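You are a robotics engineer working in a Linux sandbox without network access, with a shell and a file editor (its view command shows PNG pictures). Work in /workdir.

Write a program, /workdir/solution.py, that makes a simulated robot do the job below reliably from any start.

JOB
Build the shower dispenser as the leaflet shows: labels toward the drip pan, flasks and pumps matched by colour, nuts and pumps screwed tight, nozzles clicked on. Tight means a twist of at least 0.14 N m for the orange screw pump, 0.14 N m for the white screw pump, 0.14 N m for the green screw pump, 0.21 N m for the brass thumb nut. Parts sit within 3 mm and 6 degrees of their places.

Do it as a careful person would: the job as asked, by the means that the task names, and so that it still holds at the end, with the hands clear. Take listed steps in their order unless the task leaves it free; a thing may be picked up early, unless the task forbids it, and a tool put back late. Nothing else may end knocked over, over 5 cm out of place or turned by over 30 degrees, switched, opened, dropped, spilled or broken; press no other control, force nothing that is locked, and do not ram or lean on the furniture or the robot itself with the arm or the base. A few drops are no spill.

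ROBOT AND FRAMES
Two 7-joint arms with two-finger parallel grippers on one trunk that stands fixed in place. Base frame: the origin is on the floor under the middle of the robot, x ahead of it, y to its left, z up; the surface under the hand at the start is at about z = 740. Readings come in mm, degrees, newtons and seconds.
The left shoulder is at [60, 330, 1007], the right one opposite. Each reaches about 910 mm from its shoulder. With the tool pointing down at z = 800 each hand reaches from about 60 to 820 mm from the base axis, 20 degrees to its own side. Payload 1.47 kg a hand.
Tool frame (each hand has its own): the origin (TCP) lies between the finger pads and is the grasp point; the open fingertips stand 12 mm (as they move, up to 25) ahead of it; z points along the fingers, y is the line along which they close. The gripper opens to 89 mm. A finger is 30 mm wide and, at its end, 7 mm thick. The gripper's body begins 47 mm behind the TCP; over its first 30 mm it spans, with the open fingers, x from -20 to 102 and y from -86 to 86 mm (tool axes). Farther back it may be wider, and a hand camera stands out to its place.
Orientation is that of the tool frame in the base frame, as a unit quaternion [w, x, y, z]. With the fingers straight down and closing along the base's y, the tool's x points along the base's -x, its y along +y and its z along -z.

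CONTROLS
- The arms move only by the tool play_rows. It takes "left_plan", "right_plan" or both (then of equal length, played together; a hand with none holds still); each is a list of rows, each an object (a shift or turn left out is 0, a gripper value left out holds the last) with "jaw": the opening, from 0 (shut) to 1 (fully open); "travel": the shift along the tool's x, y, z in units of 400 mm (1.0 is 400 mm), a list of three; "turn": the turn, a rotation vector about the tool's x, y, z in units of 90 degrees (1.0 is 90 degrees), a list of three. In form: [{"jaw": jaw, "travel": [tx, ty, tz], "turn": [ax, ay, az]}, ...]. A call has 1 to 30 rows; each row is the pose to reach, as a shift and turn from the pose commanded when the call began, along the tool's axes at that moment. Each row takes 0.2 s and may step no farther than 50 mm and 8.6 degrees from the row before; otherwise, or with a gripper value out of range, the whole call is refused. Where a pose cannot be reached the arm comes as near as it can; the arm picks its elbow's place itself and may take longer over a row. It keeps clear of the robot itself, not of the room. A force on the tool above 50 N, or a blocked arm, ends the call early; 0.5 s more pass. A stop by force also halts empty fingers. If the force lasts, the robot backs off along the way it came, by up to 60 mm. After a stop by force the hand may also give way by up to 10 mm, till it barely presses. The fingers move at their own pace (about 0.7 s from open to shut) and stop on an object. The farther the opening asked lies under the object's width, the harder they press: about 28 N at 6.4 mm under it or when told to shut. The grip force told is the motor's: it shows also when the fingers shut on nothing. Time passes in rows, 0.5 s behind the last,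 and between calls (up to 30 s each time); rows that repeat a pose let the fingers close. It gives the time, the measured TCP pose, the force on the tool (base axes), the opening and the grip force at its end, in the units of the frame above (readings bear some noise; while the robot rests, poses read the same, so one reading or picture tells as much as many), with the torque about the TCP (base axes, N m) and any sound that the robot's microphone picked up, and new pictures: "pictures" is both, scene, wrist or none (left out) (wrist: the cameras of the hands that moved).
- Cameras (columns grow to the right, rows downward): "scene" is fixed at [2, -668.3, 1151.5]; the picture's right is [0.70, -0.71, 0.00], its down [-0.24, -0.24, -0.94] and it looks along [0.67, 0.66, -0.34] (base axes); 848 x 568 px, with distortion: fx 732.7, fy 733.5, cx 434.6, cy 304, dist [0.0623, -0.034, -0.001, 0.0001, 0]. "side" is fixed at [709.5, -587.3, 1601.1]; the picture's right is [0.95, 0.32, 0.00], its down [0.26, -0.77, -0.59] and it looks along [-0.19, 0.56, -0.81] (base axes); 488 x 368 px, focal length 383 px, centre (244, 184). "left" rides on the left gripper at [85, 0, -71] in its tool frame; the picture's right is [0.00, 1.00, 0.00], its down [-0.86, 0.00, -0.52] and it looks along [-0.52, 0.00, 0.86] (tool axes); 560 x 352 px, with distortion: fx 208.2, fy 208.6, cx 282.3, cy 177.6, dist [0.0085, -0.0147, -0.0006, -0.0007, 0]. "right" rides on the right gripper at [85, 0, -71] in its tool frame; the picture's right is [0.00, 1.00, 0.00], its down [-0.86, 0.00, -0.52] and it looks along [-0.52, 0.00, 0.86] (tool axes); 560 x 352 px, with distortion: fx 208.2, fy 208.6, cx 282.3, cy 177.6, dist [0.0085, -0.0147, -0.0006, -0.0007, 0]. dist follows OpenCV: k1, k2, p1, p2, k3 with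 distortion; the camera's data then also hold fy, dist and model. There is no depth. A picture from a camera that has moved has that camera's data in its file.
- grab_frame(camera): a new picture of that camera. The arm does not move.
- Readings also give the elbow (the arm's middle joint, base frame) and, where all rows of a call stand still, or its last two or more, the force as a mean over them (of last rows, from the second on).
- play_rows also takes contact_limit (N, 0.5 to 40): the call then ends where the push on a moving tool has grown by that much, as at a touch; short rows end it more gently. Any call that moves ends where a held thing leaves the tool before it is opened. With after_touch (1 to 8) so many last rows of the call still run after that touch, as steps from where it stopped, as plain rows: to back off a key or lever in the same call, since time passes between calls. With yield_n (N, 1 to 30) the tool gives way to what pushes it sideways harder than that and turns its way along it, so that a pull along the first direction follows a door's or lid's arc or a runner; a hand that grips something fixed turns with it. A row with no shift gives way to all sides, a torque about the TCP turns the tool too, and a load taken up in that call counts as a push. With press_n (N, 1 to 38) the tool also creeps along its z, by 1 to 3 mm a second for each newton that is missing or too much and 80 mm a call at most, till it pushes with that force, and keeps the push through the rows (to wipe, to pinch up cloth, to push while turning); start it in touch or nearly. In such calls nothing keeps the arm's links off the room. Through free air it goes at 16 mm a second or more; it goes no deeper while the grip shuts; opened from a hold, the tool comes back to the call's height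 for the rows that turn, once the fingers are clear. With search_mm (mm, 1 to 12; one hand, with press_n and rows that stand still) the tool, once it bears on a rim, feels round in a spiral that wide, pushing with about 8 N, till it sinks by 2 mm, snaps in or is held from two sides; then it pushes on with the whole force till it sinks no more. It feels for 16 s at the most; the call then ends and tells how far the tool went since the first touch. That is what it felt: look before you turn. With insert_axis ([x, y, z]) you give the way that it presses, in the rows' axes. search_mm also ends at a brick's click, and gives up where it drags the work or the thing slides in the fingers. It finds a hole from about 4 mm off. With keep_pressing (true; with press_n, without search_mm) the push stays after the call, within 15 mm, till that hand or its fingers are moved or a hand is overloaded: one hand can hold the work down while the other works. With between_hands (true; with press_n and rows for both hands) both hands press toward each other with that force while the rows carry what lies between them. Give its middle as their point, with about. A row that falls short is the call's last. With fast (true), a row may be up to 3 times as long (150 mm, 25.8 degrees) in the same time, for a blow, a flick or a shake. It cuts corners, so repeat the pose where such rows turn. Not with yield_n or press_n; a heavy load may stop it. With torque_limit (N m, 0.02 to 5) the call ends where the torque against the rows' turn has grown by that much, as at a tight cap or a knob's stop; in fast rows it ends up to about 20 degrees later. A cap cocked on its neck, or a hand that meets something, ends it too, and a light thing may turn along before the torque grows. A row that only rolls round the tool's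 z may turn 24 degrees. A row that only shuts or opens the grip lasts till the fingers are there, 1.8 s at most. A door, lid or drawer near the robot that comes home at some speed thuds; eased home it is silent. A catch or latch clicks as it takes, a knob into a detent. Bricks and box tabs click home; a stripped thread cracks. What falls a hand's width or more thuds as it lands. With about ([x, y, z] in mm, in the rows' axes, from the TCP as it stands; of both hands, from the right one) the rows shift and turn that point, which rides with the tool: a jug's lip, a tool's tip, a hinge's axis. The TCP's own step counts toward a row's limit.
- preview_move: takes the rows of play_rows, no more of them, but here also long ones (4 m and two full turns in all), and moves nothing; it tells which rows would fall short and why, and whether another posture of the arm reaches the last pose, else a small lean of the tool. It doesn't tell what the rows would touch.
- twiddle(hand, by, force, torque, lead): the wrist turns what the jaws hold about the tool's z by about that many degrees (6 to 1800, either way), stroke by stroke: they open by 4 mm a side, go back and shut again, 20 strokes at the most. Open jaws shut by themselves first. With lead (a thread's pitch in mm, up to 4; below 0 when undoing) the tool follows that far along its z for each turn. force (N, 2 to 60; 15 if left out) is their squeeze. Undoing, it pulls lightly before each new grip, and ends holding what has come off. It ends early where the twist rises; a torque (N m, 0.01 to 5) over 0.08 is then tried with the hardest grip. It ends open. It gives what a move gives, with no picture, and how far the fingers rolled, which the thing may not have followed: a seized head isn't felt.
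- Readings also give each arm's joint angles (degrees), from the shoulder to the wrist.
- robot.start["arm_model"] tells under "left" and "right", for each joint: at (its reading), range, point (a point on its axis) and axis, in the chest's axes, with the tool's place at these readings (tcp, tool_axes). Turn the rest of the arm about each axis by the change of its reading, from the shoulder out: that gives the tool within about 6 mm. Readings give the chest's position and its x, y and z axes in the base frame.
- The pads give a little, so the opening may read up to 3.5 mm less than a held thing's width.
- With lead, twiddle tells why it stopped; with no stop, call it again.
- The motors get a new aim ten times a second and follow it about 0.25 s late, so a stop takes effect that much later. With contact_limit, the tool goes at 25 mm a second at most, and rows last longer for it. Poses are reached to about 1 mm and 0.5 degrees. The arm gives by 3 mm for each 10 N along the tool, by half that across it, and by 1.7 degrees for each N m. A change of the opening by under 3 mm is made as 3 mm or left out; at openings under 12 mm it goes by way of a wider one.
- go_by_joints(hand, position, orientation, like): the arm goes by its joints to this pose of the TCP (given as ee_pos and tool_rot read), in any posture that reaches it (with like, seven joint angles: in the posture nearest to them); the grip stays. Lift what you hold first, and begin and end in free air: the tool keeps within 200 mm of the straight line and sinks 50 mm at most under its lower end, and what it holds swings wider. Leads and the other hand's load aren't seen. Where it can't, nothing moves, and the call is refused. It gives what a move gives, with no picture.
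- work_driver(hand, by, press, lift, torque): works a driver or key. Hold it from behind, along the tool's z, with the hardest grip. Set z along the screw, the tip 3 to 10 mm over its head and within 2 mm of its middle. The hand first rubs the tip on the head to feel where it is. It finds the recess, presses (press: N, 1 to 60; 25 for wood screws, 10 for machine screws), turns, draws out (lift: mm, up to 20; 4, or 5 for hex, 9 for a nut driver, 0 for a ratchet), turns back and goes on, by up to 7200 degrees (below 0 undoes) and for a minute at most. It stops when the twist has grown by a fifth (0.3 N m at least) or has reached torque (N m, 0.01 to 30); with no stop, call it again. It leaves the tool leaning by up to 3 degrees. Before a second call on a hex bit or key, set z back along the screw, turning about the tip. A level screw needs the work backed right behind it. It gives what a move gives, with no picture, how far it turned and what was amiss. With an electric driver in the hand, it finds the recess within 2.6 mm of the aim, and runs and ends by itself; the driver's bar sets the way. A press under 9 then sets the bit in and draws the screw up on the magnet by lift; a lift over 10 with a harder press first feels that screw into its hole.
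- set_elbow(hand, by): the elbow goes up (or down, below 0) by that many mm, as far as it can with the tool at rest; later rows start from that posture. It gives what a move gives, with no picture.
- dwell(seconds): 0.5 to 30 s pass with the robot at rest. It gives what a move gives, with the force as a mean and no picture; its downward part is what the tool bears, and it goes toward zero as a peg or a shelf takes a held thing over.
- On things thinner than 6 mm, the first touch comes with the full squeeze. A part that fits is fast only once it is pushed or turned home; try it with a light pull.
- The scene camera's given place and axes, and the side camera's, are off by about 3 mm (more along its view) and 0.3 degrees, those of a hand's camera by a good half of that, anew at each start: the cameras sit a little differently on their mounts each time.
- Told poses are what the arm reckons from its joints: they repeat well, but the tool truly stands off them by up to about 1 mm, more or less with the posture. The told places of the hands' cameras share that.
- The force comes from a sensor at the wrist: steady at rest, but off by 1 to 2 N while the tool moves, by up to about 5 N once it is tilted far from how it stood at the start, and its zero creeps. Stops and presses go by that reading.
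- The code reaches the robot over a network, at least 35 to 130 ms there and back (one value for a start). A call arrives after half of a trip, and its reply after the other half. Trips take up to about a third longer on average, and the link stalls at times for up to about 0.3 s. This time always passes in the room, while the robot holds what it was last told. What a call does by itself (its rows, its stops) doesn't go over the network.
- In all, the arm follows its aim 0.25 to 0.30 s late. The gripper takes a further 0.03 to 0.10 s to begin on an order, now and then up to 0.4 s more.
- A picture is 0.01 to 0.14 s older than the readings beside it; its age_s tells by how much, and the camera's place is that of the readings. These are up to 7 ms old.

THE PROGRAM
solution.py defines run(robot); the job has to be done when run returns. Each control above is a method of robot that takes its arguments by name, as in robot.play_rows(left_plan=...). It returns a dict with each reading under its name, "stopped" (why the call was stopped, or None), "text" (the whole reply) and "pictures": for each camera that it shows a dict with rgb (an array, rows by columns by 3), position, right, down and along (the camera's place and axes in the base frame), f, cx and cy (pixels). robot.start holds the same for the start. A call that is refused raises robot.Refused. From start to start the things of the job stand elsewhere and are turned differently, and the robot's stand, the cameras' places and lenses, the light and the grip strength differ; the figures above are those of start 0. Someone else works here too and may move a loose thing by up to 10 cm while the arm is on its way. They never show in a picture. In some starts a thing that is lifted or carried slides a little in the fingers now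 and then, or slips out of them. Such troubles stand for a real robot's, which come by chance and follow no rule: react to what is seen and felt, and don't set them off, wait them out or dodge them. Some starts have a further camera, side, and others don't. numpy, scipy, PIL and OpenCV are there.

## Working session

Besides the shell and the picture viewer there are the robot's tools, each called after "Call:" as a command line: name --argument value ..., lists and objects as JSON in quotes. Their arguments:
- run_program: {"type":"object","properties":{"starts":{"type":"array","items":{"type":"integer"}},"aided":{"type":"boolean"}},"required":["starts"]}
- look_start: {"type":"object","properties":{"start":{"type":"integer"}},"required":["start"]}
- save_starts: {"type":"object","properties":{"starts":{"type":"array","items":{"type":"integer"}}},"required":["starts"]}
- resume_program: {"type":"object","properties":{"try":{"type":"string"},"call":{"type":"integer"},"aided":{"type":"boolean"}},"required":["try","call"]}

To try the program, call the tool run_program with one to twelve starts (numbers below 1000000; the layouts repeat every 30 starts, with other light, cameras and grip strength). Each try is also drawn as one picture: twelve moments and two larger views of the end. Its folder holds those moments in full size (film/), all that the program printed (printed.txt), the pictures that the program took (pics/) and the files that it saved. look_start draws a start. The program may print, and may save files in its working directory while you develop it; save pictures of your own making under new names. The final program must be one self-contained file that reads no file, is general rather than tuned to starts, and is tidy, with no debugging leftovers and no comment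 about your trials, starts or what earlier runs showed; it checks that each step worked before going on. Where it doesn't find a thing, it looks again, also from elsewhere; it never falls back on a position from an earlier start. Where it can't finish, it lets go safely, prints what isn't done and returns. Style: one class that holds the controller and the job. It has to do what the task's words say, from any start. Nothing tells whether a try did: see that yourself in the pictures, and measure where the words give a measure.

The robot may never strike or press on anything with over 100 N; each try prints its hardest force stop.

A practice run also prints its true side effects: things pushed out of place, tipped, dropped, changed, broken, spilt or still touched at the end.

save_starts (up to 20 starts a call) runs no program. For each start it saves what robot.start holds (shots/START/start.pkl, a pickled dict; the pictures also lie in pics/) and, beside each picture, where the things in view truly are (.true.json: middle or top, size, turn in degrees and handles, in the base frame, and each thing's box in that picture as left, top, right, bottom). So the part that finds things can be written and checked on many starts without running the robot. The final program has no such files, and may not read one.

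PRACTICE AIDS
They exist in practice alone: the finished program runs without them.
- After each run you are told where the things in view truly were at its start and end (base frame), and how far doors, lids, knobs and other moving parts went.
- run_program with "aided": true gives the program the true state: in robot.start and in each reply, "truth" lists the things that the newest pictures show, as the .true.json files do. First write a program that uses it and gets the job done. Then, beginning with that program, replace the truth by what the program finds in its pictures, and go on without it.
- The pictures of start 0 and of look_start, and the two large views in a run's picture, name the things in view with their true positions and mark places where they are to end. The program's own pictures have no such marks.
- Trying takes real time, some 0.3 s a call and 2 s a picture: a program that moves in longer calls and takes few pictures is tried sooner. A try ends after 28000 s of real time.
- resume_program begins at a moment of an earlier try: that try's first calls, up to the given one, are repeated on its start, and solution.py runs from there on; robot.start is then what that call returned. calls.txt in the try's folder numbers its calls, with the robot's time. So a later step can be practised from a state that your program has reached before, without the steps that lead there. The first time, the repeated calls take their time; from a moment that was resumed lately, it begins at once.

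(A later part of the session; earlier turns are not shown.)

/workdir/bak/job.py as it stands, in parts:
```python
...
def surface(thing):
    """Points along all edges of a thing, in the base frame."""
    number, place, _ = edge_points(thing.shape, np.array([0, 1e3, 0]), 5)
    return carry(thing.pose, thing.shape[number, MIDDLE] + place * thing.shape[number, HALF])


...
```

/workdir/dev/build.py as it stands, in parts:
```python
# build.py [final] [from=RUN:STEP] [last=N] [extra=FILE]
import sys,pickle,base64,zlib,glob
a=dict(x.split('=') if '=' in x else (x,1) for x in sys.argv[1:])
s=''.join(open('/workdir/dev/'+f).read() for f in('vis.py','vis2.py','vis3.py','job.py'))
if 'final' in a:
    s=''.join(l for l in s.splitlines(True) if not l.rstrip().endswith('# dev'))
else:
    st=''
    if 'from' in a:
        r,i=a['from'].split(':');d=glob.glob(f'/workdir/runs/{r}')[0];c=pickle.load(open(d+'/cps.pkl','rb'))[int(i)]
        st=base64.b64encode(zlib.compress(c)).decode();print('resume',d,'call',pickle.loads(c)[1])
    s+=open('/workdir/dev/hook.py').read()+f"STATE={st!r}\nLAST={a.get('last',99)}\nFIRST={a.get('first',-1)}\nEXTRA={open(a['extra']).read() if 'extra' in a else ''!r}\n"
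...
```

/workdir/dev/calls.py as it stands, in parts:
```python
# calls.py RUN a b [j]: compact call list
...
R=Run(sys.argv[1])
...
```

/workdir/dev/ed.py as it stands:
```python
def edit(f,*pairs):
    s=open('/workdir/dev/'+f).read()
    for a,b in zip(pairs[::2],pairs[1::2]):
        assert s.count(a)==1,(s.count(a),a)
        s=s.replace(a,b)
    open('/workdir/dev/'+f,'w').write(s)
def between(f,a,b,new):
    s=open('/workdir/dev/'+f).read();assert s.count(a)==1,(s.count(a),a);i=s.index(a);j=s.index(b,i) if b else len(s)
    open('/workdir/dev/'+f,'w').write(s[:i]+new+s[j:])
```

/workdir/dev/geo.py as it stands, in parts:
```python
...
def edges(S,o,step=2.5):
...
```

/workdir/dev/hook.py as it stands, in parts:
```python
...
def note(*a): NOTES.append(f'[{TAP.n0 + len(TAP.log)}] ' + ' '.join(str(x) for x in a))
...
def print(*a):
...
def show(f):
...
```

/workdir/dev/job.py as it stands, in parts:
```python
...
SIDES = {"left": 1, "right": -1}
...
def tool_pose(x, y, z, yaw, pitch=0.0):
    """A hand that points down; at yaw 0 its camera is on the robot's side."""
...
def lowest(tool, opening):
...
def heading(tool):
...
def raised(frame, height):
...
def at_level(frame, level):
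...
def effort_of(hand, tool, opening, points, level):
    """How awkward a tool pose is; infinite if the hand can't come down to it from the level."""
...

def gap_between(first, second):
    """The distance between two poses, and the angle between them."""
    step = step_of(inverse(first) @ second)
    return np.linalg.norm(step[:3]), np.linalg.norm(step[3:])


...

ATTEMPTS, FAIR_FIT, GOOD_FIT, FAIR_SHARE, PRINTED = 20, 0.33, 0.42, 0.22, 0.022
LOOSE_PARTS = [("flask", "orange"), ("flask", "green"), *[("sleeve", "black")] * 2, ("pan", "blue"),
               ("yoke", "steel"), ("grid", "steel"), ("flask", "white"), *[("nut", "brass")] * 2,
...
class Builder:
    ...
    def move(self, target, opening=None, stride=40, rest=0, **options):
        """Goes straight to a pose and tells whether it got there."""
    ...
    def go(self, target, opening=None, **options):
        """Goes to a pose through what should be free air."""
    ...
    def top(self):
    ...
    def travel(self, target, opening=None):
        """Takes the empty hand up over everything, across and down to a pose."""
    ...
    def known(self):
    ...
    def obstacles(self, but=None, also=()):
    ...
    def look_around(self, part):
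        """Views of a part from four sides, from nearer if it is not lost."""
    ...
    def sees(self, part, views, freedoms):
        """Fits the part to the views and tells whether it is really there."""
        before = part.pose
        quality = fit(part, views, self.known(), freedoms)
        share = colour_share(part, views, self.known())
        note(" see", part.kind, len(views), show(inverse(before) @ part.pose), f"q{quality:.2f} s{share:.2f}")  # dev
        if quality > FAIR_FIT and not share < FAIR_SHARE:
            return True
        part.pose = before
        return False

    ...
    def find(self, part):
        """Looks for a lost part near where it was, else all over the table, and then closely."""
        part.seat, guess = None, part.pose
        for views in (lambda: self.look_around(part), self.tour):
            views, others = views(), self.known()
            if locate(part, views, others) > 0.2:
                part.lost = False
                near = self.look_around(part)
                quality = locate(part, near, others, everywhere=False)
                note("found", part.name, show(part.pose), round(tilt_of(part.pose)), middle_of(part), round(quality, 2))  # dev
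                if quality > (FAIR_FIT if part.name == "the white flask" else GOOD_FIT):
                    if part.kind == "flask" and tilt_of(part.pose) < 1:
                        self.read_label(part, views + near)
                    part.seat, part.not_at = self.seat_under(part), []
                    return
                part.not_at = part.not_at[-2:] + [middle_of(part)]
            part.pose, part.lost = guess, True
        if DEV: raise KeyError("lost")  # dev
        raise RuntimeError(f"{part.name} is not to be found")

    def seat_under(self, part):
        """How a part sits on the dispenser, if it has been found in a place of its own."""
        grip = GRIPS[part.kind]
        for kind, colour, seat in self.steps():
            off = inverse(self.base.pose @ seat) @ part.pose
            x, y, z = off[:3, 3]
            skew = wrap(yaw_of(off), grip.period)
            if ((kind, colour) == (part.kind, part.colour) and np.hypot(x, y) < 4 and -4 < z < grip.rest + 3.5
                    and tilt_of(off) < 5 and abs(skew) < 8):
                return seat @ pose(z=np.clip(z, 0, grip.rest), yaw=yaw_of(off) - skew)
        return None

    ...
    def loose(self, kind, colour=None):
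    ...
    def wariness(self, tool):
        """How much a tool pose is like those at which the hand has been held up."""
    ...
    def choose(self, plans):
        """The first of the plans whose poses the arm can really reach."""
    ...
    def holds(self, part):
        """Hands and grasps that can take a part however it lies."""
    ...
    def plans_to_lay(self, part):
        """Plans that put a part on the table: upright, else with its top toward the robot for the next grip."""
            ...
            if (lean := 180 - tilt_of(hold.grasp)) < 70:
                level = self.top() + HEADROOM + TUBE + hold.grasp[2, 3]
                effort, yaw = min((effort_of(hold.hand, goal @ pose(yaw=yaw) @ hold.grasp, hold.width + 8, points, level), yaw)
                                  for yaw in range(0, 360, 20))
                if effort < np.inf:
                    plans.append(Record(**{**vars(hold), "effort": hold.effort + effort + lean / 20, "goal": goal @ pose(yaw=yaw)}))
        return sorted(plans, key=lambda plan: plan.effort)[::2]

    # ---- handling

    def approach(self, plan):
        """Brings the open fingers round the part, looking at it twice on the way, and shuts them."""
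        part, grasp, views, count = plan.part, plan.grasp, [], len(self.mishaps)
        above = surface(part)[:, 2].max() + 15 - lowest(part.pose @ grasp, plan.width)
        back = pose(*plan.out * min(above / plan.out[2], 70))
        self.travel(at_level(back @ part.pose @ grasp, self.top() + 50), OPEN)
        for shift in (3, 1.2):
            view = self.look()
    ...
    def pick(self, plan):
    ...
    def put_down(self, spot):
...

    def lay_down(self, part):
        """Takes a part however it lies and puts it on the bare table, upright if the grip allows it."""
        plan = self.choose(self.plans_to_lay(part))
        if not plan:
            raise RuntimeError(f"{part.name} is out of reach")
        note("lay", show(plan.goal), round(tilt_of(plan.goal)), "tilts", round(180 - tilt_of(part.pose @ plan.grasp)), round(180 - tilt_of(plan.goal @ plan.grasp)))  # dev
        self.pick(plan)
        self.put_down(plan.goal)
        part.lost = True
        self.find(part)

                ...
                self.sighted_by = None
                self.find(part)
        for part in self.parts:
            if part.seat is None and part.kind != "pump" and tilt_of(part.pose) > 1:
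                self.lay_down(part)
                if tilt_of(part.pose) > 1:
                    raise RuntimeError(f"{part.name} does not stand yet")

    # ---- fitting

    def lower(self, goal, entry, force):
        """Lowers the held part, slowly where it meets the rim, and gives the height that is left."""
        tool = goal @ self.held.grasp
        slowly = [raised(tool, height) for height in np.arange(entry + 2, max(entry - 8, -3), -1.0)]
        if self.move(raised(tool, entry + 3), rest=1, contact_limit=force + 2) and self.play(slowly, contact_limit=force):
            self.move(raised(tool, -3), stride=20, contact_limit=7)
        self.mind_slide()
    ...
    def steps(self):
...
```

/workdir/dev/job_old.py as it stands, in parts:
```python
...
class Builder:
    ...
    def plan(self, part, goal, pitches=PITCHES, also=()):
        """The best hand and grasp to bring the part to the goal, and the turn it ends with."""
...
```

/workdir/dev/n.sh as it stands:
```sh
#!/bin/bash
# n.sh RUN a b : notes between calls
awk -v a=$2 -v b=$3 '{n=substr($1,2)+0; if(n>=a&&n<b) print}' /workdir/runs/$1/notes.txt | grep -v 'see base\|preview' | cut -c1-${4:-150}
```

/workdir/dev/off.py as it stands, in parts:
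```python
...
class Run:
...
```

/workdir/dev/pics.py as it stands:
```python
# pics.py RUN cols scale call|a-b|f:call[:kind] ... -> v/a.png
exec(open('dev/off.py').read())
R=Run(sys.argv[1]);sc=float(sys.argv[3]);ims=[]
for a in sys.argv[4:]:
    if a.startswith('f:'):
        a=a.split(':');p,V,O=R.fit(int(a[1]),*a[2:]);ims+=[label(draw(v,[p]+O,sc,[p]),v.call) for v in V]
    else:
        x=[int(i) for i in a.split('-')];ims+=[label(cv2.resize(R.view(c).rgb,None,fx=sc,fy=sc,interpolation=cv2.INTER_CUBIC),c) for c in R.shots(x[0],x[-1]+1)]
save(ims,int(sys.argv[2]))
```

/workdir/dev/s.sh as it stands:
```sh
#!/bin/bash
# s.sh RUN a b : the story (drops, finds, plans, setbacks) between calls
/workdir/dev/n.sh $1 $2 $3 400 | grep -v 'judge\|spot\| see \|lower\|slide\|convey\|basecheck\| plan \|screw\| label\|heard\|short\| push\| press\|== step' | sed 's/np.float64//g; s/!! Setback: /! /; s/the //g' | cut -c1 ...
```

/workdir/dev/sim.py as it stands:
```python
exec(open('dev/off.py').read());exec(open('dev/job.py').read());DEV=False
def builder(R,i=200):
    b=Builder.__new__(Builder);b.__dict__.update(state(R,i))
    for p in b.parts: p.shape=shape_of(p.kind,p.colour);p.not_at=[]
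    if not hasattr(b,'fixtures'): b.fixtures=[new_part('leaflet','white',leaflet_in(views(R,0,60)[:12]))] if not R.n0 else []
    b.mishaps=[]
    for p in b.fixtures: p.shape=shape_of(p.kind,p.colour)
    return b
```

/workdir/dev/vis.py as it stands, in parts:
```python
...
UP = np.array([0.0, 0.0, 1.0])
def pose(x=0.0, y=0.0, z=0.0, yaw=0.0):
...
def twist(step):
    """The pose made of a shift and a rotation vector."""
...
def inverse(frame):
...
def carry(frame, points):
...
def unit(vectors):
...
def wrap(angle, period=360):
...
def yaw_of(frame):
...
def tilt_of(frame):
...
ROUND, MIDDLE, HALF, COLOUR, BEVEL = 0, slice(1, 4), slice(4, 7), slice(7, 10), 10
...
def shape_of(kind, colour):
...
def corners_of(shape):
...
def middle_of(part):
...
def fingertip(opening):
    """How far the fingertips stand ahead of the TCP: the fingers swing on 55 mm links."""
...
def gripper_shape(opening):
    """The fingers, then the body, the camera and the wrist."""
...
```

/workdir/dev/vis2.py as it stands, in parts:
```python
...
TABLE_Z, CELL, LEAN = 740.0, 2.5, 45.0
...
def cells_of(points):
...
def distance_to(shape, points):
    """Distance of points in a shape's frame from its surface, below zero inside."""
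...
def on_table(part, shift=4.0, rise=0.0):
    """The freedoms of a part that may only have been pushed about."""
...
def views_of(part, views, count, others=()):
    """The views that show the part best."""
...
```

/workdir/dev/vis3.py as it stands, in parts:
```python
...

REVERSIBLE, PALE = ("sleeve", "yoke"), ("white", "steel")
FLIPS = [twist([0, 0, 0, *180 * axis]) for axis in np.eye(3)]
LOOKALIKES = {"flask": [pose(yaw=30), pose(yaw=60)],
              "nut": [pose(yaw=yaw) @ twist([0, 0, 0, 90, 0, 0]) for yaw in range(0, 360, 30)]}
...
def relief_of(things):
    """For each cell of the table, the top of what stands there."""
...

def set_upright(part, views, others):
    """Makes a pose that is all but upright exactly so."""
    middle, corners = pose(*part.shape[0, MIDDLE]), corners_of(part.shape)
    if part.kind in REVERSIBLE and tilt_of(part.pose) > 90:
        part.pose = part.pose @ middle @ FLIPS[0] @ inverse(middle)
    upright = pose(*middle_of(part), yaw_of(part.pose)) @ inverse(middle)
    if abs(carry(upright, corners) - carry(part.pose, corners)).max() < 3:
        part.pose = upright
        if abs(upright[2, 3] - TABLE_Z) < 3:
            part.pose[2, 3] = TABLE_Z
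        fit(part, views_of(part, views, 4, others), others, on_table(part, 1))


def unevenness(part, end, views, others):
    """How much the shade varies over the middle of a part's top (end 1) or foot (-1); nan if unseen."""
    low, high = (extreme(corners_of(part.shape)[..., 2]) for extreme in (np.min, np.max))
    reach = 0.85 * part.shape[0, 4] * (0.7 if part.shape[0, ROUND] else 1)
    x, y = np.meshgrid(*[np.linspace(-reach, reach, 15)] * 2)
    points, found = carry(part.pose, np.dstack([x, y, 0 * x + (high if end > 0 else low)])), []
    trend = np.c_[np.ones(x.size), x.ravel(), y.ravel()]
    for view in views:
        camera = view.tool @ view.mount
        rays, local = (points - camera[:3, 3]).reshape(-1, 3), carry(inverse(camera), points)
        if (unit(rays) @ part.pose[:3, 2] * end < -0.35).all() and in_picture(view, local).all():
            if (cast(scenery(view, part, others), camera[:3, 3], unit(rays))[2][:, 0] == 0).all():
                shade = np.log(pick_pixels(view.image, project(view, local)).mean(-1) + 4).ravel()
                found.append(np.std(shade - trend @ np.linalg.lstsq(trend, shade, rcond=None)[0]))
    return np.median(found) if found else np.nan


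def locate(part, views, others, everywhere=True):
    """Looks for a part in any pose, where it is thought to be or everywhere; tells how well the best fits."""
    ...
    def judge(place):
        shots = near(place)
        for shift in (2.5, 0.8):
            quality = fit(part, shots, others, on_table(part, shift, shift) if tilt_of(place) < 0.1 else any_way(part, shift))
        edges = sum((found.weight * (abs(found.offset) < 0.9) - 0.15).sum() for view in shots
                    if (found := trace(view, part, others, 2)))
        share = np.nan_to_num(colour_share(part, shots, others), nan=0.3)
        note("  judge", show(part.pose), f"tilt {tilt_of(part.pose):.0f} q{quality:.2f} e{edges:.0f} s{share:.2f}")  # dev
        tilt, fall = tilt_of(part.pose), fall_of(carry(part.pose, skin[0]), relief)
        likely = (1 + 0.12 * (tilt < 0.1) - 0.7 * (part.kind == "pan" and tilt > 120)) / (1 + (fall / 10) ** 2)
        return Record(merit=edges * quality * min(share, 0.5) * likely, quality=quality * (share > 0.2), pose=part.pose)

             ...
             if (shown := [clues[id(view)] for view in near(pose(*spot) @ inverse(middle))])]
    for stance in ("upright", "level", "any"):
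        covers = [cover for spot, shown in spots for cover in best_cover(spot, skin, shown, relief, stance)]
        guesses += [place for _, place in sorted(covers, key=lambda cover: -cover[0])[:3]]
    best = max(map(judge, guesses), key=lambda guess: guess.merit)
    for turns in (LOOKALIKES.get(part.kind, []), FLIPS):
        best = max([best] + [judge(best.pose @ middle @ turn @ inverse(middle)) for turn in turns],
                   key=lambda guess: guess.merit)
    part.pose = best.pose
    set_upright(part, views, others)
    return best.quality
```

```bash
cd /workdir && dev/n.sh 021_start45 225 275 200 | cut -c1-150; dev/n.sh 021_start46 285 300 200 | cut -c1-150
```

```text
[227]  slide [ 0.  0. -0.] 0.57 0.56
[227]  lower [-0.1  0.2  1.2  0.1  0.   0.2] [0.4, 0.2, 0.0]
[236]  see sleeve 3 (-0.0 0.6 2.0|-0.2 0.2 -0.0) q0.82 s0.99
[236] == step 7 yoke steel t=497.0 cpu=92
[237] plan ('left', 25, 90) 8.0
[239]  see yoke 1 (-0.7 0.2 0.0|0.0 0.0 -0.0) q0.98 s0.79
[241]  see yoke 1 (0.6 -0.2 0.0|0.0 0.0 -0.0) q0.97 s0.71
[243]  grip 38.1 (0.2 -0.5 0.4|0.1 0.1 0.1)
[245]  convey [ 36  91 154 158]
[247]  slide [-0.2  0.3  0.1] 0.74 0.73
[252]  slide [-0.1  0.2  0. ] 0.72 0.72
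[252]  lower [-0.1 -0.  -2.7  0.1  0.   0.2] [0.1, 0.5, -1.0]
[258]  press 10 1.1 False [0.3, 0.2, 0.1] True
[263]  press 10 0.8 False [0.4, 0.4, 0.0] True
[270]  see yoke 3 (0.6 -0.9 1.2|0.0 -0.2 -0.0) q0.63 s0.95
[270] == step 8 nut brass t=558.1 cpu=98
[271] plan ('left', 0, 0) 4.5
[273]  see nut 1 (0.1 -0.9 0.0|0.0 0.0 0.0) q0.70 s0.98
[285]  see yoke 1 (0.5 -0.2 0.0|0.0 0.0 0.1) q0.97 s0.94
[287]  see yoke 1 (0.2 0.6 0.0|0.0 0.0 0.0) q0.88 s0.99
[289]  grip 38.0 (-0.1 -0.6 -0.1|-0.0 0.1 0.2)
[291]  convey [ 30  60 132 158]
[293]  slide [-0.1  0.2 -0. ] 0.74 0.74
[298]  slide [-0.2  0.2 -0. ] 0.64 0.63
[298]  lower [ 0.3 -0.5 -1.8 -0.  -0.2  0.1] [-0.1, 0.8, 2.7]
```

```bash
cd /workdir
python3 - <<'E'
exec(open('/workdir/dev/ed.py').read())
edit('vis3.py','''    """How much the shade varies over the middle of a part's top (end 1) or foot (-1); nan if unseen."""''',
'''    """How much the shade varies over the middle of a part's top (end 1) or foot (-1)."""''',
'''    return np.median(found) if found else np.nan


def locate''','''    return np.median(found) if found else HOLLOW


def locate''',
'''REVERSIBLE, PALE = ("sleeve", "yoke"), ("white", "steel")
''','''REVERSIBLE, PALE = ("sleeve", "yoke"), ("white", "steel")
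OPEN_ENDS, HOLLOW = {"pan": 1, "nut": -1}, 0.07  # the shade varies by more than this at an open end
''',
'''        likely = (1 + 0.12 * (tilt < 0.1) - 0.7 * (part.kind == "pan" and tilt > 120)) / (1 + (fall / 10) ** 2)
''','''        likely = (1 + 0.12 * (tilt < 0.1)) / (1 + (fall / 10) ** 2)
''',
'''    part.pose = best.pose
    set_upright''','''    shots, end = near(best.pose), OPEN_ENDS.get(part.kind)
    if end and unevenness(part, end, shots, others) < unevenness(part, -end, shots, others):
        judge(turned_over(part))
    set_upright''',
'''def set_upright(part, views, others):
    """Makes a pose that is all but upright exactly so."""
    middle, corners = pose(*part.shape[0, MIDDLE]), corners_of(part.shape)
    if part.kind in REVERSIBLE and tilt_of(part.pose) > 90:
        part.pose = part.pose @ middle @ FLIPS[0] @ inverse(middle)
''','''def turned_over(part):
    return part.pose @ pose(z=corners_of(part.shape)[..., 2].max()) @ FLIPS[0]


def set_upright(part, views, others):
    """Makes a pose that is all but upright exactly so."""
    middle, corners = pose(*part.shape[0, MIDDLE]), corners_of(part.shape)
    if part.kind in REVERSIBLE and tilt_of(part.pose) > 90:
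        part.pose = turned_over(part)
''',
'''    low, high = (extreme(corners_of(part.shape)[..., 2]) for extreme in (np.min, np.max))
''','''    height = corners_of(part.shape)[..., 2].max() * (end > 0)
''','''0 * x + (high if end > 0 else low)''','''0 * x + height''')
edit('job.py','''ATTEMPTS, FAIR_FIT, GOOD_FIT, FAIR_SHARE, PRINTED = 20, 0.33, 0.42, 0.22, 0.022
''','''ATTEMPTS, FAIR_SHARE, PRINTED = 20, 0.22, 0.022
''',
'''def gap_between(first, second):''','''def shifts_for_room(part, others, yaw):
    """Level shifts of a part that nothing bars and that give it more room, each with what it gains."""
    points = np.vstack([surface(other, 10) for other in others]) - middle_of(part)
    outline = surface(part, 8)
    points = points[points[:, 2] > outline[:, 2].min() + 3 - middle_of(part)[2]]

    def gap(shift):
        return min(distance_to(other.shape, carry(inverse(other.pose), outline + shift)).min() for other in others)

    def room(shift):
        x, y, z = (points - shift).T
        return min((np.hypot(x, y) - 0.5 * z.clip(0)).min(), 30) - abs(middle_of(part)[0] + shift[0] - 530) / 6

    wedged, cramped = min(gap(0), 0) - 1.5, room(np.zeros(3))
    for turn in range(0, 360, 15):
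        shifts = carry(pose(yaw=yaw + turn), np.outer(np.arange(8, 150, 8), [1, 0, 0]))
        free = itertools.takewhile(lambda shift: gap(shift) > wedged and (outline + shift)[:, 0].min() > 385, shifts)
        gains = [(room(shift) - cramped - np.linalg.norm(shift) / 30, shift) for shift in free]
        if len(gains) > 1:
            yield max(gains[1:], key=lambda gain: gain[0])


def pushing_poses(part, way):
    """Poses of the shut hand just behind a part that it is to push, each with how awkward it is."""
    outline, middle = surface(part, 3), middle_of(part)
    along, across, height = (outline - middle * [1, 1, 0]).dot(np.c_[way, np.cross(UP, way), UP]).T
    tips = corners_of(gripper_shape(0)[:2]).reshape(-1, 3)
    for yaw, pitch, rise, aside in itertools.product(range(0, 360, 30), range(-40, 41, 10), (1.8, 14, 28), (0, -10, 10)):
        tool = tool_pose(0, 0, 0, yaw + np.degrees(np.arctan2(way[1], way[0])), pitch) @ pose(z=-fingertip(0))
        tool = raised(tool, max(height.min(), TABLE_Z) + rise - lowest(tool, 0))
        ends = carry(tool, tips[tips[:, 2] > 0])
        met = (abs(across - aside) < abs(ends @ np.cross(UP, way)).max() - 2) & (height > ends[:, 2].min() + 3)
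        if met.any():
            tool[:2, 3] += (middle + aside * np.cross(UP, way) + (along[met].min() - (ends @ way).max() - 4) * way)[:2]
            yield abs(pitch) / 30 + rise / 14 + abs(aside) / 8 + abs(wrap(yaw, 90)) / 20, tool


def fair_fit(part):
    """How well a part has to fit a view; white ones and fallen steel show few of their edges."""
    return 0.24 if part.colour == "white" or part.colour == "steel" and tilt_of(part.pose) > 1 else 0.33


def gap_between(first, second):''',
'''        if quality > FAIR_FIT and not share < FAIR_SHARE:''','''        if quality > fair_fit(part) and not share < FAIR_SHARE:''',
'''                if quality > (FAIR_FIT if part.name == "the white flask" else GOOD_FIT):''','''                if quality > fair_fit(part) + 0.09:''',
'''                    part.seat, part.not_at = self.seat_under(part), []
                    return
''','''                    part.seat, part.not_at = self.seat_under(part), []
                    return views + near
''',
'''    def seat_under(self, part):''','''    def check_around(self, places, views):
        """Makes sure of the loose parts near places where something has fallen."""
        for part in self.parts[1:]:
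            near = np.linalg.norm((middle_of(part) - places)[:, :2], axis=1).min() < 170
            if near and part.seat is None and not part.lost:
                part.lost = not (self.sees(part, views_of(part, views, 4, self.known()), on_table(part, 2))
                                 or self.sees(part, self.look_around(part), on_table(part, 2)))

    def seat_under(self, part):''',
'''    # ---- handling
''','''    def plans_to_push(self, part):
        """Plans that push a part with the shut fingers to where it has more room."""
        others, plans, level = [other for other in self.known() if other is not part], [], self.top() + 50
        points, itself = self.obstacles(part), surface(part)
        for gain, shift in sorted(shifts_for_room(part, others, yaw_of(self.base.pose)), key=lambda pair: -pair[0]):
            found, poses = [], sorted(pushing_poses(part, unit(shift)), key=lambda pair: pair[0])
            for (cost, tool), hand in itertools.product(poses, SIDES):
                if effort_of(hand, tool, 0, itself, level) == np.inf:
                    continue
                stroke = (effort_of(hand, pose(*share * shift) @ tool, 0, points, level) for share in np.linspace(0, 1, 7))
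                if len(efforts := list(itertools.takewhile(np.isfinite, stroke))) > 2:
                    share = (len(efforts) - 1) / 6
                    found.append(Record(effort=cost + max(efforts) + self.wariness(tool) - share * gain / 5, part=part,
                                        hand=hand, grasp=inverse(part.pose) @ tool, goal=pose(*share * shift) @ part.pose,
                                        key=None, level=level))
                if len(found) == 12:
                    break
            plans += sorted(found, key=lambda plan: plan.effort)[:4]
            if len(plans) > 16:
                break
        note("pushes", len(plans))  # dev
        return sorted(plans, key=lambda plan: plan.effort)

    # ---- handling
''')
between('job.py','    def lay_down(self, part):','    # ---- fitting','''    def shove(self, plan):
        """Pushes a part along with the shut fingers."""
        start, end = plan.part.pose @ plan.grasp, plan.goal @ plan.grasp
        note("shove", show(plan.part.pose), "by", (end - start)[:3, 3], "from", show(start), round(180 - tilt_of(start)))  # dev
        self.travel(at_level(start, plan.level), 0)
        self.mishaps.append(start)
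        plan.part.lost = True
        self.go(start, contact_limit=6)
        self.move(end, contact_limit=7)
        plan.part.pose = self.tool() @ inverse(plan.grasp)
        self.go(pose(*5 * unit((start - end)[:3, 3])) @ raised(self.tool(), 1))

    def lay_down(self, part):
        """Puts a part on the bare table, upright if the grip allows it; one that can't be gripped is pushed."""
        if plan := self.choose(self.plans_to_lay(part)):
            note("lay", show(plan.goal), round(tilt_of(plan.goal)), "tilts", round(180 - tilt_of(part.pose @ plan.grasp)), round(180 - tilt_of(plan.goal @ plan.grasp)))  # dev
            self.pick(plan)
            self.put_down(plan.goal)
        elif plan := self.choose(self.plans_to_push(part)):
            self.shove(plan)
        else:
            part.lost = True
            raise RuntimeError(f"{part.name} is out of reach")
        part.lost = True
        self.find(part)

    def recover(self):
        """Puts back what is still held, finds what is lost and stands up what has fallen."""
        if part := self.held:
            self.go(raised(self.aim[self.hand], 10))
            self.put_down(part.origin)
            part.lost = True
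        for part in [part for part in self.parts if part.lost]:
            self.sighted_by, last_seen = None, middle_of(part)
            views = self.find(part)
            self.check_around([last_seen, middle_of(part)], views)
        for part in self.parts:
            if part.lost:
                self.find(part)
        for part in self.parts:
            if part.seat is None and part.kind != "pump" and tilt_of(part.pose) > 1:
                self.lay_down(part)
                if tilt_of(part.pose) > 1:
                    raise RuntimeError(f"{part.name} does not stand yet")

''')
E
cat > dev/q.py <<'E'
exec(open('dev/sim.py').read())
for r,k in(('022_start72','the yoke'),('022_start53','the orange flask')):
    R=Run(r);b=builder(R);b.rounds=0
    p=[p for p in b.parts if p.name==k][0];print(show(b.base.pose),show(p.pose))
    t=time.time();P=b.plans_to_push(p);print(time.time()-t)
    for q in P[:8]: T=p.pose@q.grasp;print(round(q.effort,1),q.hand,(q.goal-p.pose)[:3,3],T[:3,3],round(heading(T)),round(180-tilt_of(T)))
E
time OMP_NUM_THREADS=1 timeout 560 python3 dev/q.py
```

```text
(553.7 21.9 739.0|0.2 -0.1 -8.7) (641.8 9.3 740.0|0.0 0.0 -6.5)
pushes 16
32.29839754104614
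1.8 left [ -21.71 -142.35    0.  ] [673.89 153.67 766.06] 171 0
3.2 left [ -7.24 -47.45   0.  ] [666.97 174.6  770.03] 81 40
3.2 right [-1.76 15.9   0.  ] [ 656.21 -121.1   769.73] -84 20
3.5 left [ -7.24 -47.45   0.  ] [676.21 168.89 769.73] 81 20
4.0 right [ 21.71 142.35   0.  ] [ 629.45 -137.75  766.06] 171 0
4.1 left [ -7.24 -47.45   0.  ] [666.97 174.6  770.03] -99 40
4.2 left [ -6.42 -14.65   0.  ] [691.44 147.5  766.06] 156 0
4.5 right [-1.76 15.9   0.  ] [661.33 -76.55 769.73] -84 20
(562.4 -43.4 740.0|0.1 -0.0 -9.3) (607.0 185.0 762.9|81.9 -10.2 -8.5)
pushes 20
8.058481931686401
2.1 left [-10.13 -12.39   0.  ] [644.22 193.1  778.62] 51 0
2.9 left [-10.13 -12.39   0.  ] [646.74 196.18 768.65] 51 10
3.0 left [-10.13 -12.39   0.  ] [644.22 193.1  778.62] -129 0
3.2 left [-10.13 -12.39   0.  ] [646.74 196.18 780.85] 51 10
3.5 left [35.45 43.35  0.  ] [539.94  65.59 782.58] 51 40
3.9 right [35.45 43.35  0.  ] [539.94  65.59 782.58] -129 40
4.4 left [35.45 43.35  0.  ] [539.94  65.59 782.58] -129 40
4.8 left [23.63 28.9   0.  ] [541.18  67.11 782.87] 51 30
real	0m41.060s
user	0m40.279s
sys	0m0.122s
```

```bash
cd /workdir && python3 - <<'E'
exec(open('/workdir/dev/ed.py').read())
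edit('job.py','- share * gain / 5,','- share * gain / 3,')
E
cat > dev/treach.py <<'E'
# treach.py SEED N kinds : random resting poses near the tower: can they be held, or pushed to where they can?
exec(open('dev/sim.py').read());note=lambda *a:None
rng=np.random.default_rng(int(sys.argv[1]));STEP=dict(pan=[0],grid=[1],flask=[2,3,4],sleeve=[5,6],yoke=[7],nut=[8,9],pump=[10,11,12],nozzle=[13,14,15])
RUNS=[Run(f'021_start{s}') for s in(44,45,46,47)]
for R in RUNS: R.L=R.F=None
for n in range(int(sys.argv[2])):
    kind=sys.argv[3:][n%len(sys.argv[3:])];k=rng.integers(4);i=rng.choice(STEP[kind]);b=builder(RUNS[k],i);b.rounds=0
    _,col,_=list(b.steps())[i];p=b.loose(kind,col)[0];O=[o for o in b.known() if o is not p];rel=relief_of(O)
    pts=surface(Record(shape=p.shape,pose=np.eye(4)),4);mid=p.shape[0,MIDDLE]
    lie={'nut':[0,90,180],'nozzle':[0,180,85],'pump':[100.8],'flask':[90],'sleeve':[90],'yoke':[0],'grid':[0,85],'pan':[0,90]}[kind]
    for _ in range(9999):
        P=pose(yaw=rng.uniform(0,360) if kind!='yoke' else rng.normal()*10)@twist([0,0,0,rng.choice(lie) if kind not in('grid','pan') else 0,rng.choice(lie) if kind in('grid','pan') else 0,0]);P=pose(*-carry(P,mid))@P
        if kind=='pump': P=pose(yaw=rng.uniform(0,360))@twist([0,0,0,80,0,0]);P=pose(*-carry(P,mid))@P
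        xy=carry(b.base.pose,[rng.uniform(-120,150),rng.uniform(-220,220),0]);P=pose(xy[0],xy[1],0)@P
        q=carry(P,pts);P=raised(P,TABLE_Z-q[:,2].min());q=carry(P,pts)
        h=rel[cells_of(q)]
        if h.max()<TABLE_Z+1 and min(distance_to(o.shape,carry(inverse(o.pose),q)).min() for o in O)<25: break
    p.pose=P;t=time.time();out=[];loc=carry(inverse(b.base.pose),middle_of(p))[:2].round()
    for j in range(3):
        H=b.holds(p);out.append(len(H))
        if H: break
        Q=b.plans_to_push(p)
        if not Q: out.append('NOPUSH');break
        out.append(tuple(int(x) for x in (Q[0].goal-p.pose)[:2,3]));p.pose=Q[0].goal
    print(kind,44+k,i,loc,'x',round(P[0,3]),'tilt',round(tilt_of(P)),out,f'{time.time()-t:.0f}s',flush=True)
E
(OMP_NUM_THREADS=1 timeout 560 python3 dev/treach.py 1 60 nut nozzle pump > v/r1.txt &  OMP_NUM_THREADS=1 timeout 560 python3 dev/treach.py 2 60 flask sleeve yoke nozzle > v/r2.txt; wait); cat v/r1.txt v/r2.txt | grep '\[0' ; cat v/r1.txt v/r2.txt | wc -l
```

```text
pump 45 11 [ 85. -62.] x 627 tilt 80 [0, (47, 29), 152] 75s
pump 45 12 [ 137. -152.] x 673 tilt 80 [0, (71, 2), 45] 25s
nozzle 46 13 [80. 66.] x 673 tilt 180 [0, (1, -31), 0, (-1, 5), 0, (-3, 12)] 154s
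nut 46 8 [ 83. -71.] x 681 tilt 180 [0, (-3, -15), 0, (37, 41), 12] 95s
flask 47 2 [ 53. 213.] x 720 tilt 90 [0, (-8, -13), 3] 17s
yoke 47 7 [-91.  97.] x 523 tilt 0 [0, (2, 63), 11] 22s
120
```

```bash
cd /workdir && cat > dev/x_lost.py <<'E'
for p in b.fixtures + b.parts: p.shape = shape_of(p.kind, p.colour)
for p in b.parts:
    if p.seat is None and tilt_of(p.pose) > 1: p.lost = True
E
python3 dev/build.py from=022_start72:200 first=7 extra=dev/x_lost.py
```

```text
resume /workdir/runs/022_start72 call 451
```

Call:
resume_program --try "022_start72" --call 451

```text
start 72: the program ran to its end; ended at 3465 s after 835 calls; force stops 0; side effects: none; picture: runs/023_start72/film.png
truly, at the start (base frame, mm): dispenser base middle [553.0, 21.0, 809.0], turned -99.0 degrees; square shampoo flask middle [767.0, 272.0, 803.0], turned -120.0 degrees; square conditioner flask middle [691.0, 213.0, 803.0], turned -78.0 degrees; square body wash flask middle [625.0, 295.0, 803.0], turned -113.0 degrees; yoke plate middle [715.0, 0.0, 759.0], turned -90.0 degrees; post sleeve middle [547.0, 250.0, 793.0], turned -70.0 degrees; post sleeve middle [540.0, 301.0, 793.0], turned -63.0 degrees; blue drip pan middle [449.0, 317.0, 750.0], turned -111.0 degrees; drip grid middle [421.0, -50.0, 755.0], turned -96.0 degrees; orange screw pump middle [670.0, -300.0, 803.0], turned -90.0 degrees; black nozzle middle [648.0, -161.0, 749.0], turned -85.0 degrees; white screw pump middle [670.0, -360.0, 803.0], turned -90.0 degrees; black nozzle middle [552.0, -236.0, 749.0], turned -128.0 degrees; green screw pump middle [670.0, -240.0, 803.0], turned -90.0 degrees; black nozzle middle [513.0, -324.0, 749.0], turned -76.0 degrees; brass thumb nut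 middle [451.0, -243.0, 750.0], turned -68.0 degrees
truly, at the end (base frame, mm): dispenser base middle [553.0, 21.0, 809.0], turned -99.0 degrees; square shampoo flask middle [591.0, 84.0, 816.0], turned -99.0 degrees; square conditioner flask middle [582.0, 17.0, 816.0], turned -99.0 degrees; square body wash flask middle [571.0, -51.0, 816.0], turned -98.0 degrees; yoke plate middle [634.0, -68.0, 743.0], turned -93.0 degrees; post sleeve middle [563.0, -103.0, 805.0], turned -115.0 degrees; post sleeve middle [600.0, 138.0, 805.0], turned -33.0 degrees; blue drip pan middle [521.0, 27.0, 762.0], turned -99.0 degrees; drip grid middle [520.0, 27.0, 771.0], turned -99.0 degrees; orange screw pump middle [670.0, -300.0, 803.0], turned -90.0 degrees; black nozzle middle [648.0, -161.0, 749.0], turned -85.0 degrees; white screw pump middle [670.0, -360.0, 803.0], turned -90.0 degrees; black nozzle middle [552.0, -236.0, 749.0], turned -128.0 degrees; green screw pump middle [670.0, -240.0, 803.0], turned -90.0 degrees; black nozzle middle [513.0, -324.0, 749.0], turned -76.0 degrees; brass thumb nut middle [451.0, -243.0, 750.0], turned -68.0 degrees
[1286] FAILED step 7
```

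```bash
cd /workdir && dev/s.sh 023_start72 0 3000 170 | head -60
```

```text
[451] holds 0
[452] shove (641.8 9.3 740.0|0.0 0.0 -6.5) by [ -21.71 -142.35    0.  ] from (673.9 153.7 766.1|179.5 -13.6 0.0) 0
[494] found yoke (631.3 -44.8 740.0|0.0 0.0 171.1) 0 [631.27 -44.84 743.  ] 0.7
[494] ! yoke had to be moved first.
[494] holds 0
[498] shove (631.3 -44.8 740.0|0.0 0.0 171.1) by [ -19.3  -126.54    0.  ] from (663.3 99.0 766.1|179.5 -13.6 0.0) 0
[537] found yoke (631.1 -44.6 740.0|0.0 0.0 -8.9) 0 [631.12 -44.61 743.  ] 0.79
[537] ! yoke had to be moved first.
[537] holds 0
[538] shove (631.1 -44.6 740.0|0.0 0.0 -8.9) by [ 9.64 21.98  0.  ] from (585.0 -185.3 768.3|-34.9 -166.6 -3.1) 10
[575] found yoke (638.0 -26.0 740.0|0.0 0.0 -7.8) 0 [638.   -25.98 743.  ] 0.8
[575] ! yoke had to be moved first.
[575] holds 0
[580] shove (638.0 -26.0 740.0|0.0 0.0 -7.8) by [ -6.43 -42.18   0.  ] from (673.1 137.9 770.0|95.1 -110.7 34.6) 40
[620] found yoke (633.7 -46.2 740.0|0.0 0.0 171.7) 0 [633.67 -46.18 743.  ] 0.81
[620] ! yoke had to be moved first.
[620] holds 0
[621] shove (633.7 -46.2 740.0|0.0 0.0 171.7) by [21.41 48.85  0.  ] from (581.1 -191.0 770.3|-133.7 -87.4 -35.8) 30
[661] found yoke (637.8 -45.1 740.0|0.0 0.0 174.2) 0 [637.77 -45.06 743.  ] 0.74
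[661] ! yoke had to be moved first.
[661] holds 0
[666] shove (637.8 -45.1 740.0|0.0 0.0 174.2) by [-13.07 -85.68   0.  ] from (676.4 114.6 769.7|70.0 -145.6 12.3) 20
[703] found yoke (631.2 -67.3 740.0|0.0 0.0 173.3) 0 [631.17 -67.29 743.  ] 0.83
[703] ! yoke had to be moved first.
[703] holds 0
[704] shove (631.2 -67.3 740.0|0.0 0.0 173.3) by [ -16.89 -110.72    0.  ] from (660.0 70.3 770.0|-81.3 -119.1 -29.6) 40
[741] found yoke (629.9 -67.7 740.0|0.0 0.0 173.8) 0 [629.94 -67.7  743.  ] 0.79
[741] ! yoke had to be moved first.
[741] holds 0
[745] shove (629.9 -67.7 740.0|0.0 0.0 173.8) by [ -16.89 -110.72    0.  ] from (662.1 76.8 766.1|179.5 -13.6 0.0) 0
[747] ! left hand did not get where it should.
[781] found yoke (629.5 -67.7 740.0|0.0 0.0 173.8) 0 [629.46 -67.7  743.  ] 0.84
[781] holds 0
[786] shove (629.3 -67.7 740.0|0.0 0.0 173.9) by [ 2.41 15.82  0.  ] from (595.1 -211.8 770.3|11.3 149.6 -3.0) 30
[827] found yoke (632.3 -55.6 740.0|0.0 0.0 -6.7) 0 [632.32 -55.55 743.  ] 0.88
[827] ! yoke had to be moved first.
[827] holds 0
[829] shove (632.3 -55.6 740.0|0.0 0.0 -6.7) by [-15.08 -98.86   0.  ] from (661.2 82.0 770.0|-124.8 85.2 45.4) 40
[840] ! right hand did not get where it should.
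[869] found yoke (628.7 -67.8 740.0|0.0 0.0 173.4) 0 [628.7  -67.81 743.  ] 0.75
[869] holds 0
[870] shove (628.7 -67.8 740.0|0.0 0.0 173.4) by [ 2.41 15.82  0.  ] from (598.3 -212.4 769.7|175.3 -13.3 30.9) 20
[907] found yoke (631.5 -56.4 740.0|0.0 0.0 172.9) 0 [631.47 -56.36 743.  ] 0.78
[907] ! yoke had to be moved first.
[907] holds 0
[908] shove (631.5 -56.4 740.0|0.0 0.0 172.9) by [19.27 43.96  0.  ] from (577.9 -203.5 766.1|134.1 -120.1 0.0) 0
[947] found yoke (634.8 -55.6 740.0|0.0 0.0 174.8) 0 [634.8  -55.64 743.  ] 0.82
[947] ! yoke had to be moved first.
[947] holds 0
[951] shove (634.8 -55.6 740.0|0.0 0.0 174.8) by [-12.06 -79.09   0.  ] from (673.5 104.2 769.7|152.6 73.3 -26.9) 20
[961] ! left hand did not get where it should.
[989] found yoke (630.5 -67.6 740.0|0.0 0.0 175.2) 0 [630.55 -67.65 743.  ] 0.89
[989] holds 0
[990] shove (630.6 -67.6 740.0|0.0 0.0 175.2) by [ 2.41 15.82  0.  ] from (608.3 -213.8 766.1|13.6 179.5 0.0) 0
[1029] found yoke (633.0 -56.1 740.0|0.0 0.0 -5.5) 0 [633.02 -56.08 743.  ] 0.85
[1029] ! yoke had to be moved first.
[1029] holds 0
[1030] shove (633.0 -56.1 740.0|0.0 0.0 -5.5) by [12.85 29.31  0.  ] from (588.0 -183.7 770.0|-78.7 120.5 28.7) 40
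[1071] found yoke (635.3 -55.5 740.0|0.0 0.0 -4.1) 0 [635.3  -55.53 743.  ] 0.82
[1071] ! yoke had to be moved first.
```

```bash
cd /workdir && python3 dev/calls.py 023_start72 452 458 | cut -c1-260; python3 dev/calls.py 023_start72 498 503 | cut -c1-260; python3 dev/pics.py 023_start72 3 1 475-494 730-741
```

```text
452 l 1016.8 [657.9, 28.9, 921.2] w 88.5 0.0 F [0.5, 0.9, -1.1] T [-0.14, 0.09, 0.0] 
453 l 1019.0 [674.0, 152.4, 930.2] w 0.0 20.1 F [0.6, 0.9, -0.1] T [-0.14, 0.11, -0.01] 
454 l 1026.2 [674.5, 154.9, 766.7] w 0.0 20.4 F [0.5, 1.2, 0.0] T [-0.19, 0.09, 0.0] 6 
455 l 1029.7 [665.6, 96.0, 766.4] w 0.0 20.3 F [-0.2, 2.9, 0.7] T [-0.32, 0.06, -0.11] 7 stopped in row 2 (left hand): the force on the tool changed by as much
456 l 1030.5 [666.6, 100.6, 767.7] w 0.0 20.4 F [0.5, 1.1, -0.2] T [-0.17, 0.09, 0.01] 
498 l 1162.8 [663.4, 98.8, 928.6] w 0.0 23.0 F [1.0, 1.5, -0.7] T [-0.22, 0.15, -0.01] 
499 l 1169.9 [663.9, 99.6, 766.4] w 0.0 23.0 F [1.1, 1.3, -0.7] T [-0.19, 0.17, -0.01] 6 
500 l 1171.2 [663.1, 96.4, 766.8] w 0.0 22.5 F [0.7, 2.3, -0.2] T [-0.26, 0.14, -0.06] 7 stopped in row 1 (left hand): the force on the tool changed by as much
501 l 1172.8 [663.9, 100.8, 766.8] w 0.0 22.2 F [1.0, 1.1, -0.6] T [-0.17, 0.15, -0.02] 
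```

View /workdir/v/a.png

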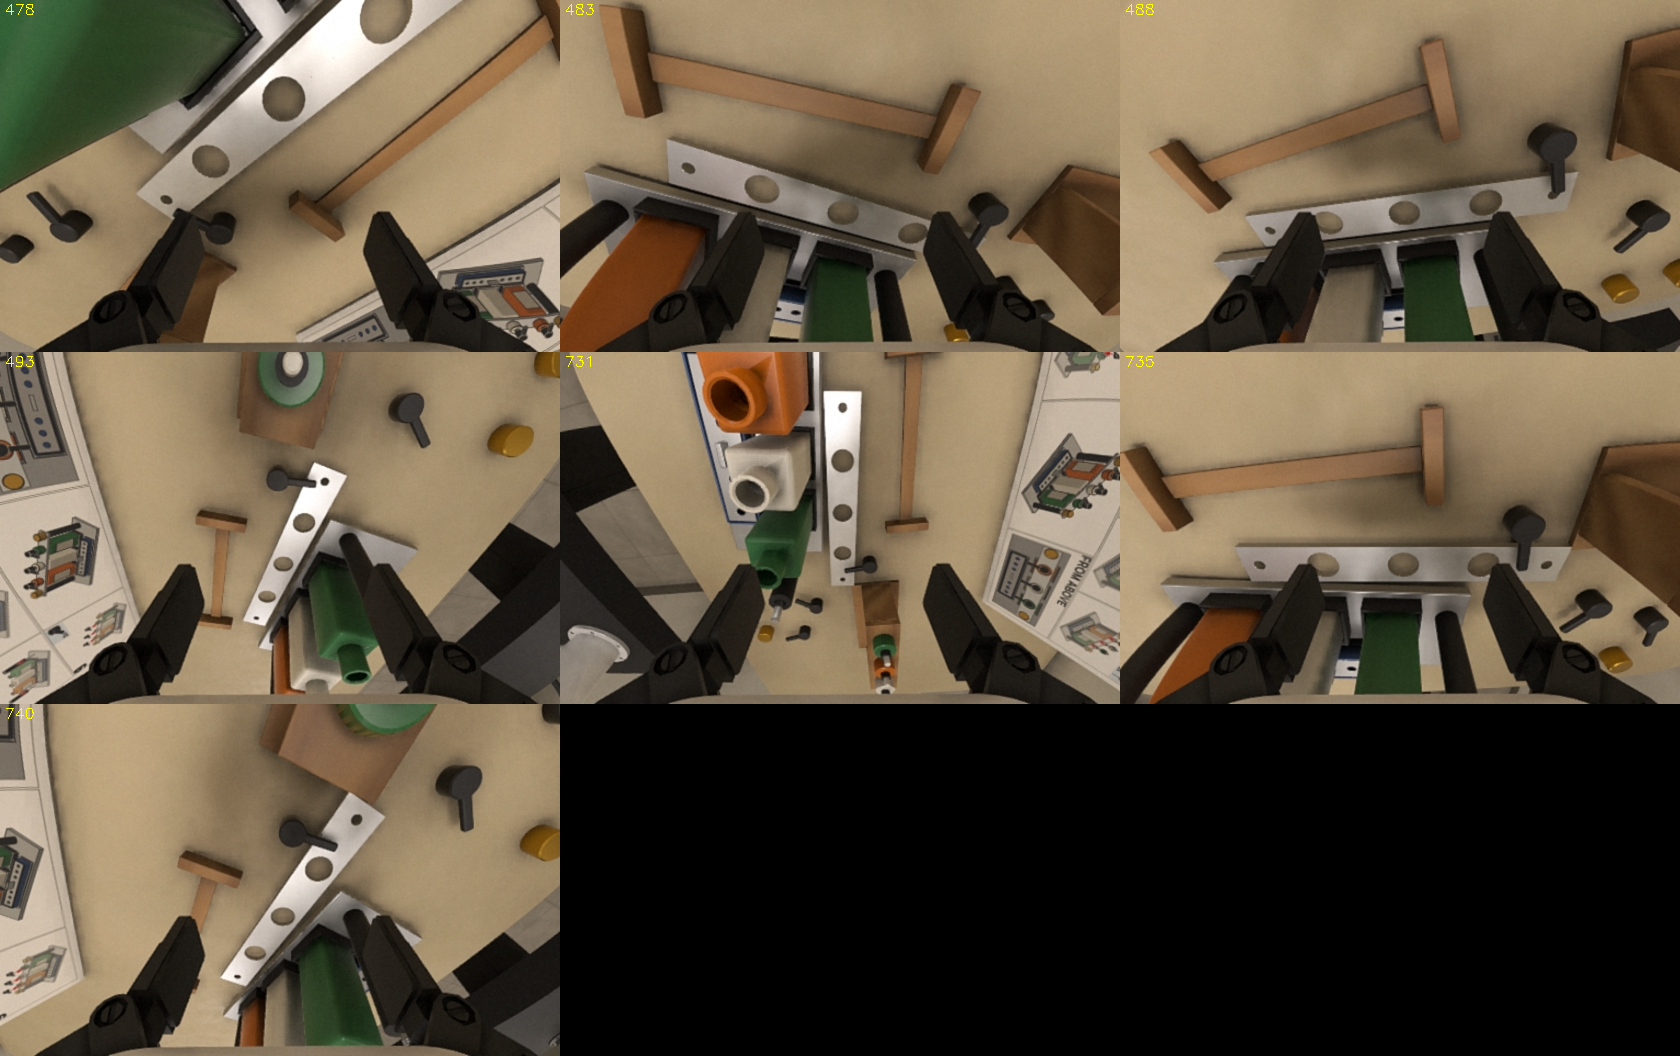

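```bash
cd /workdir && ls runs/023_start72/film runs/023_start72/pics | head -30; python3 - <<'E'
import cv2,numpy as np
a=cv2.imread('/workdir/start0/pics/000_scene.png');print(a.shape)
E
```

```text
runs/023_start72/film:
00_0s.png
01_50s.png
02_132s.png
03_298s.png
04_479s.png
05_737s.png
06_1016s.png
07_1291s.png
08_1616s.png
09_2290s.png
10_2819s.png
11_3465s.png

runs/023_start72/pics:
1003_right.json
1003_right.png
1008_right.json
1008_right.png
1013_right.json
1013_right.png
1035_left.json
1035_left.png
1040_left.json
1040_left.png
1045_left.json
1045_left.png
1048_left.json
1048_left.png
1056_right.json
(568, 848, 3)
```

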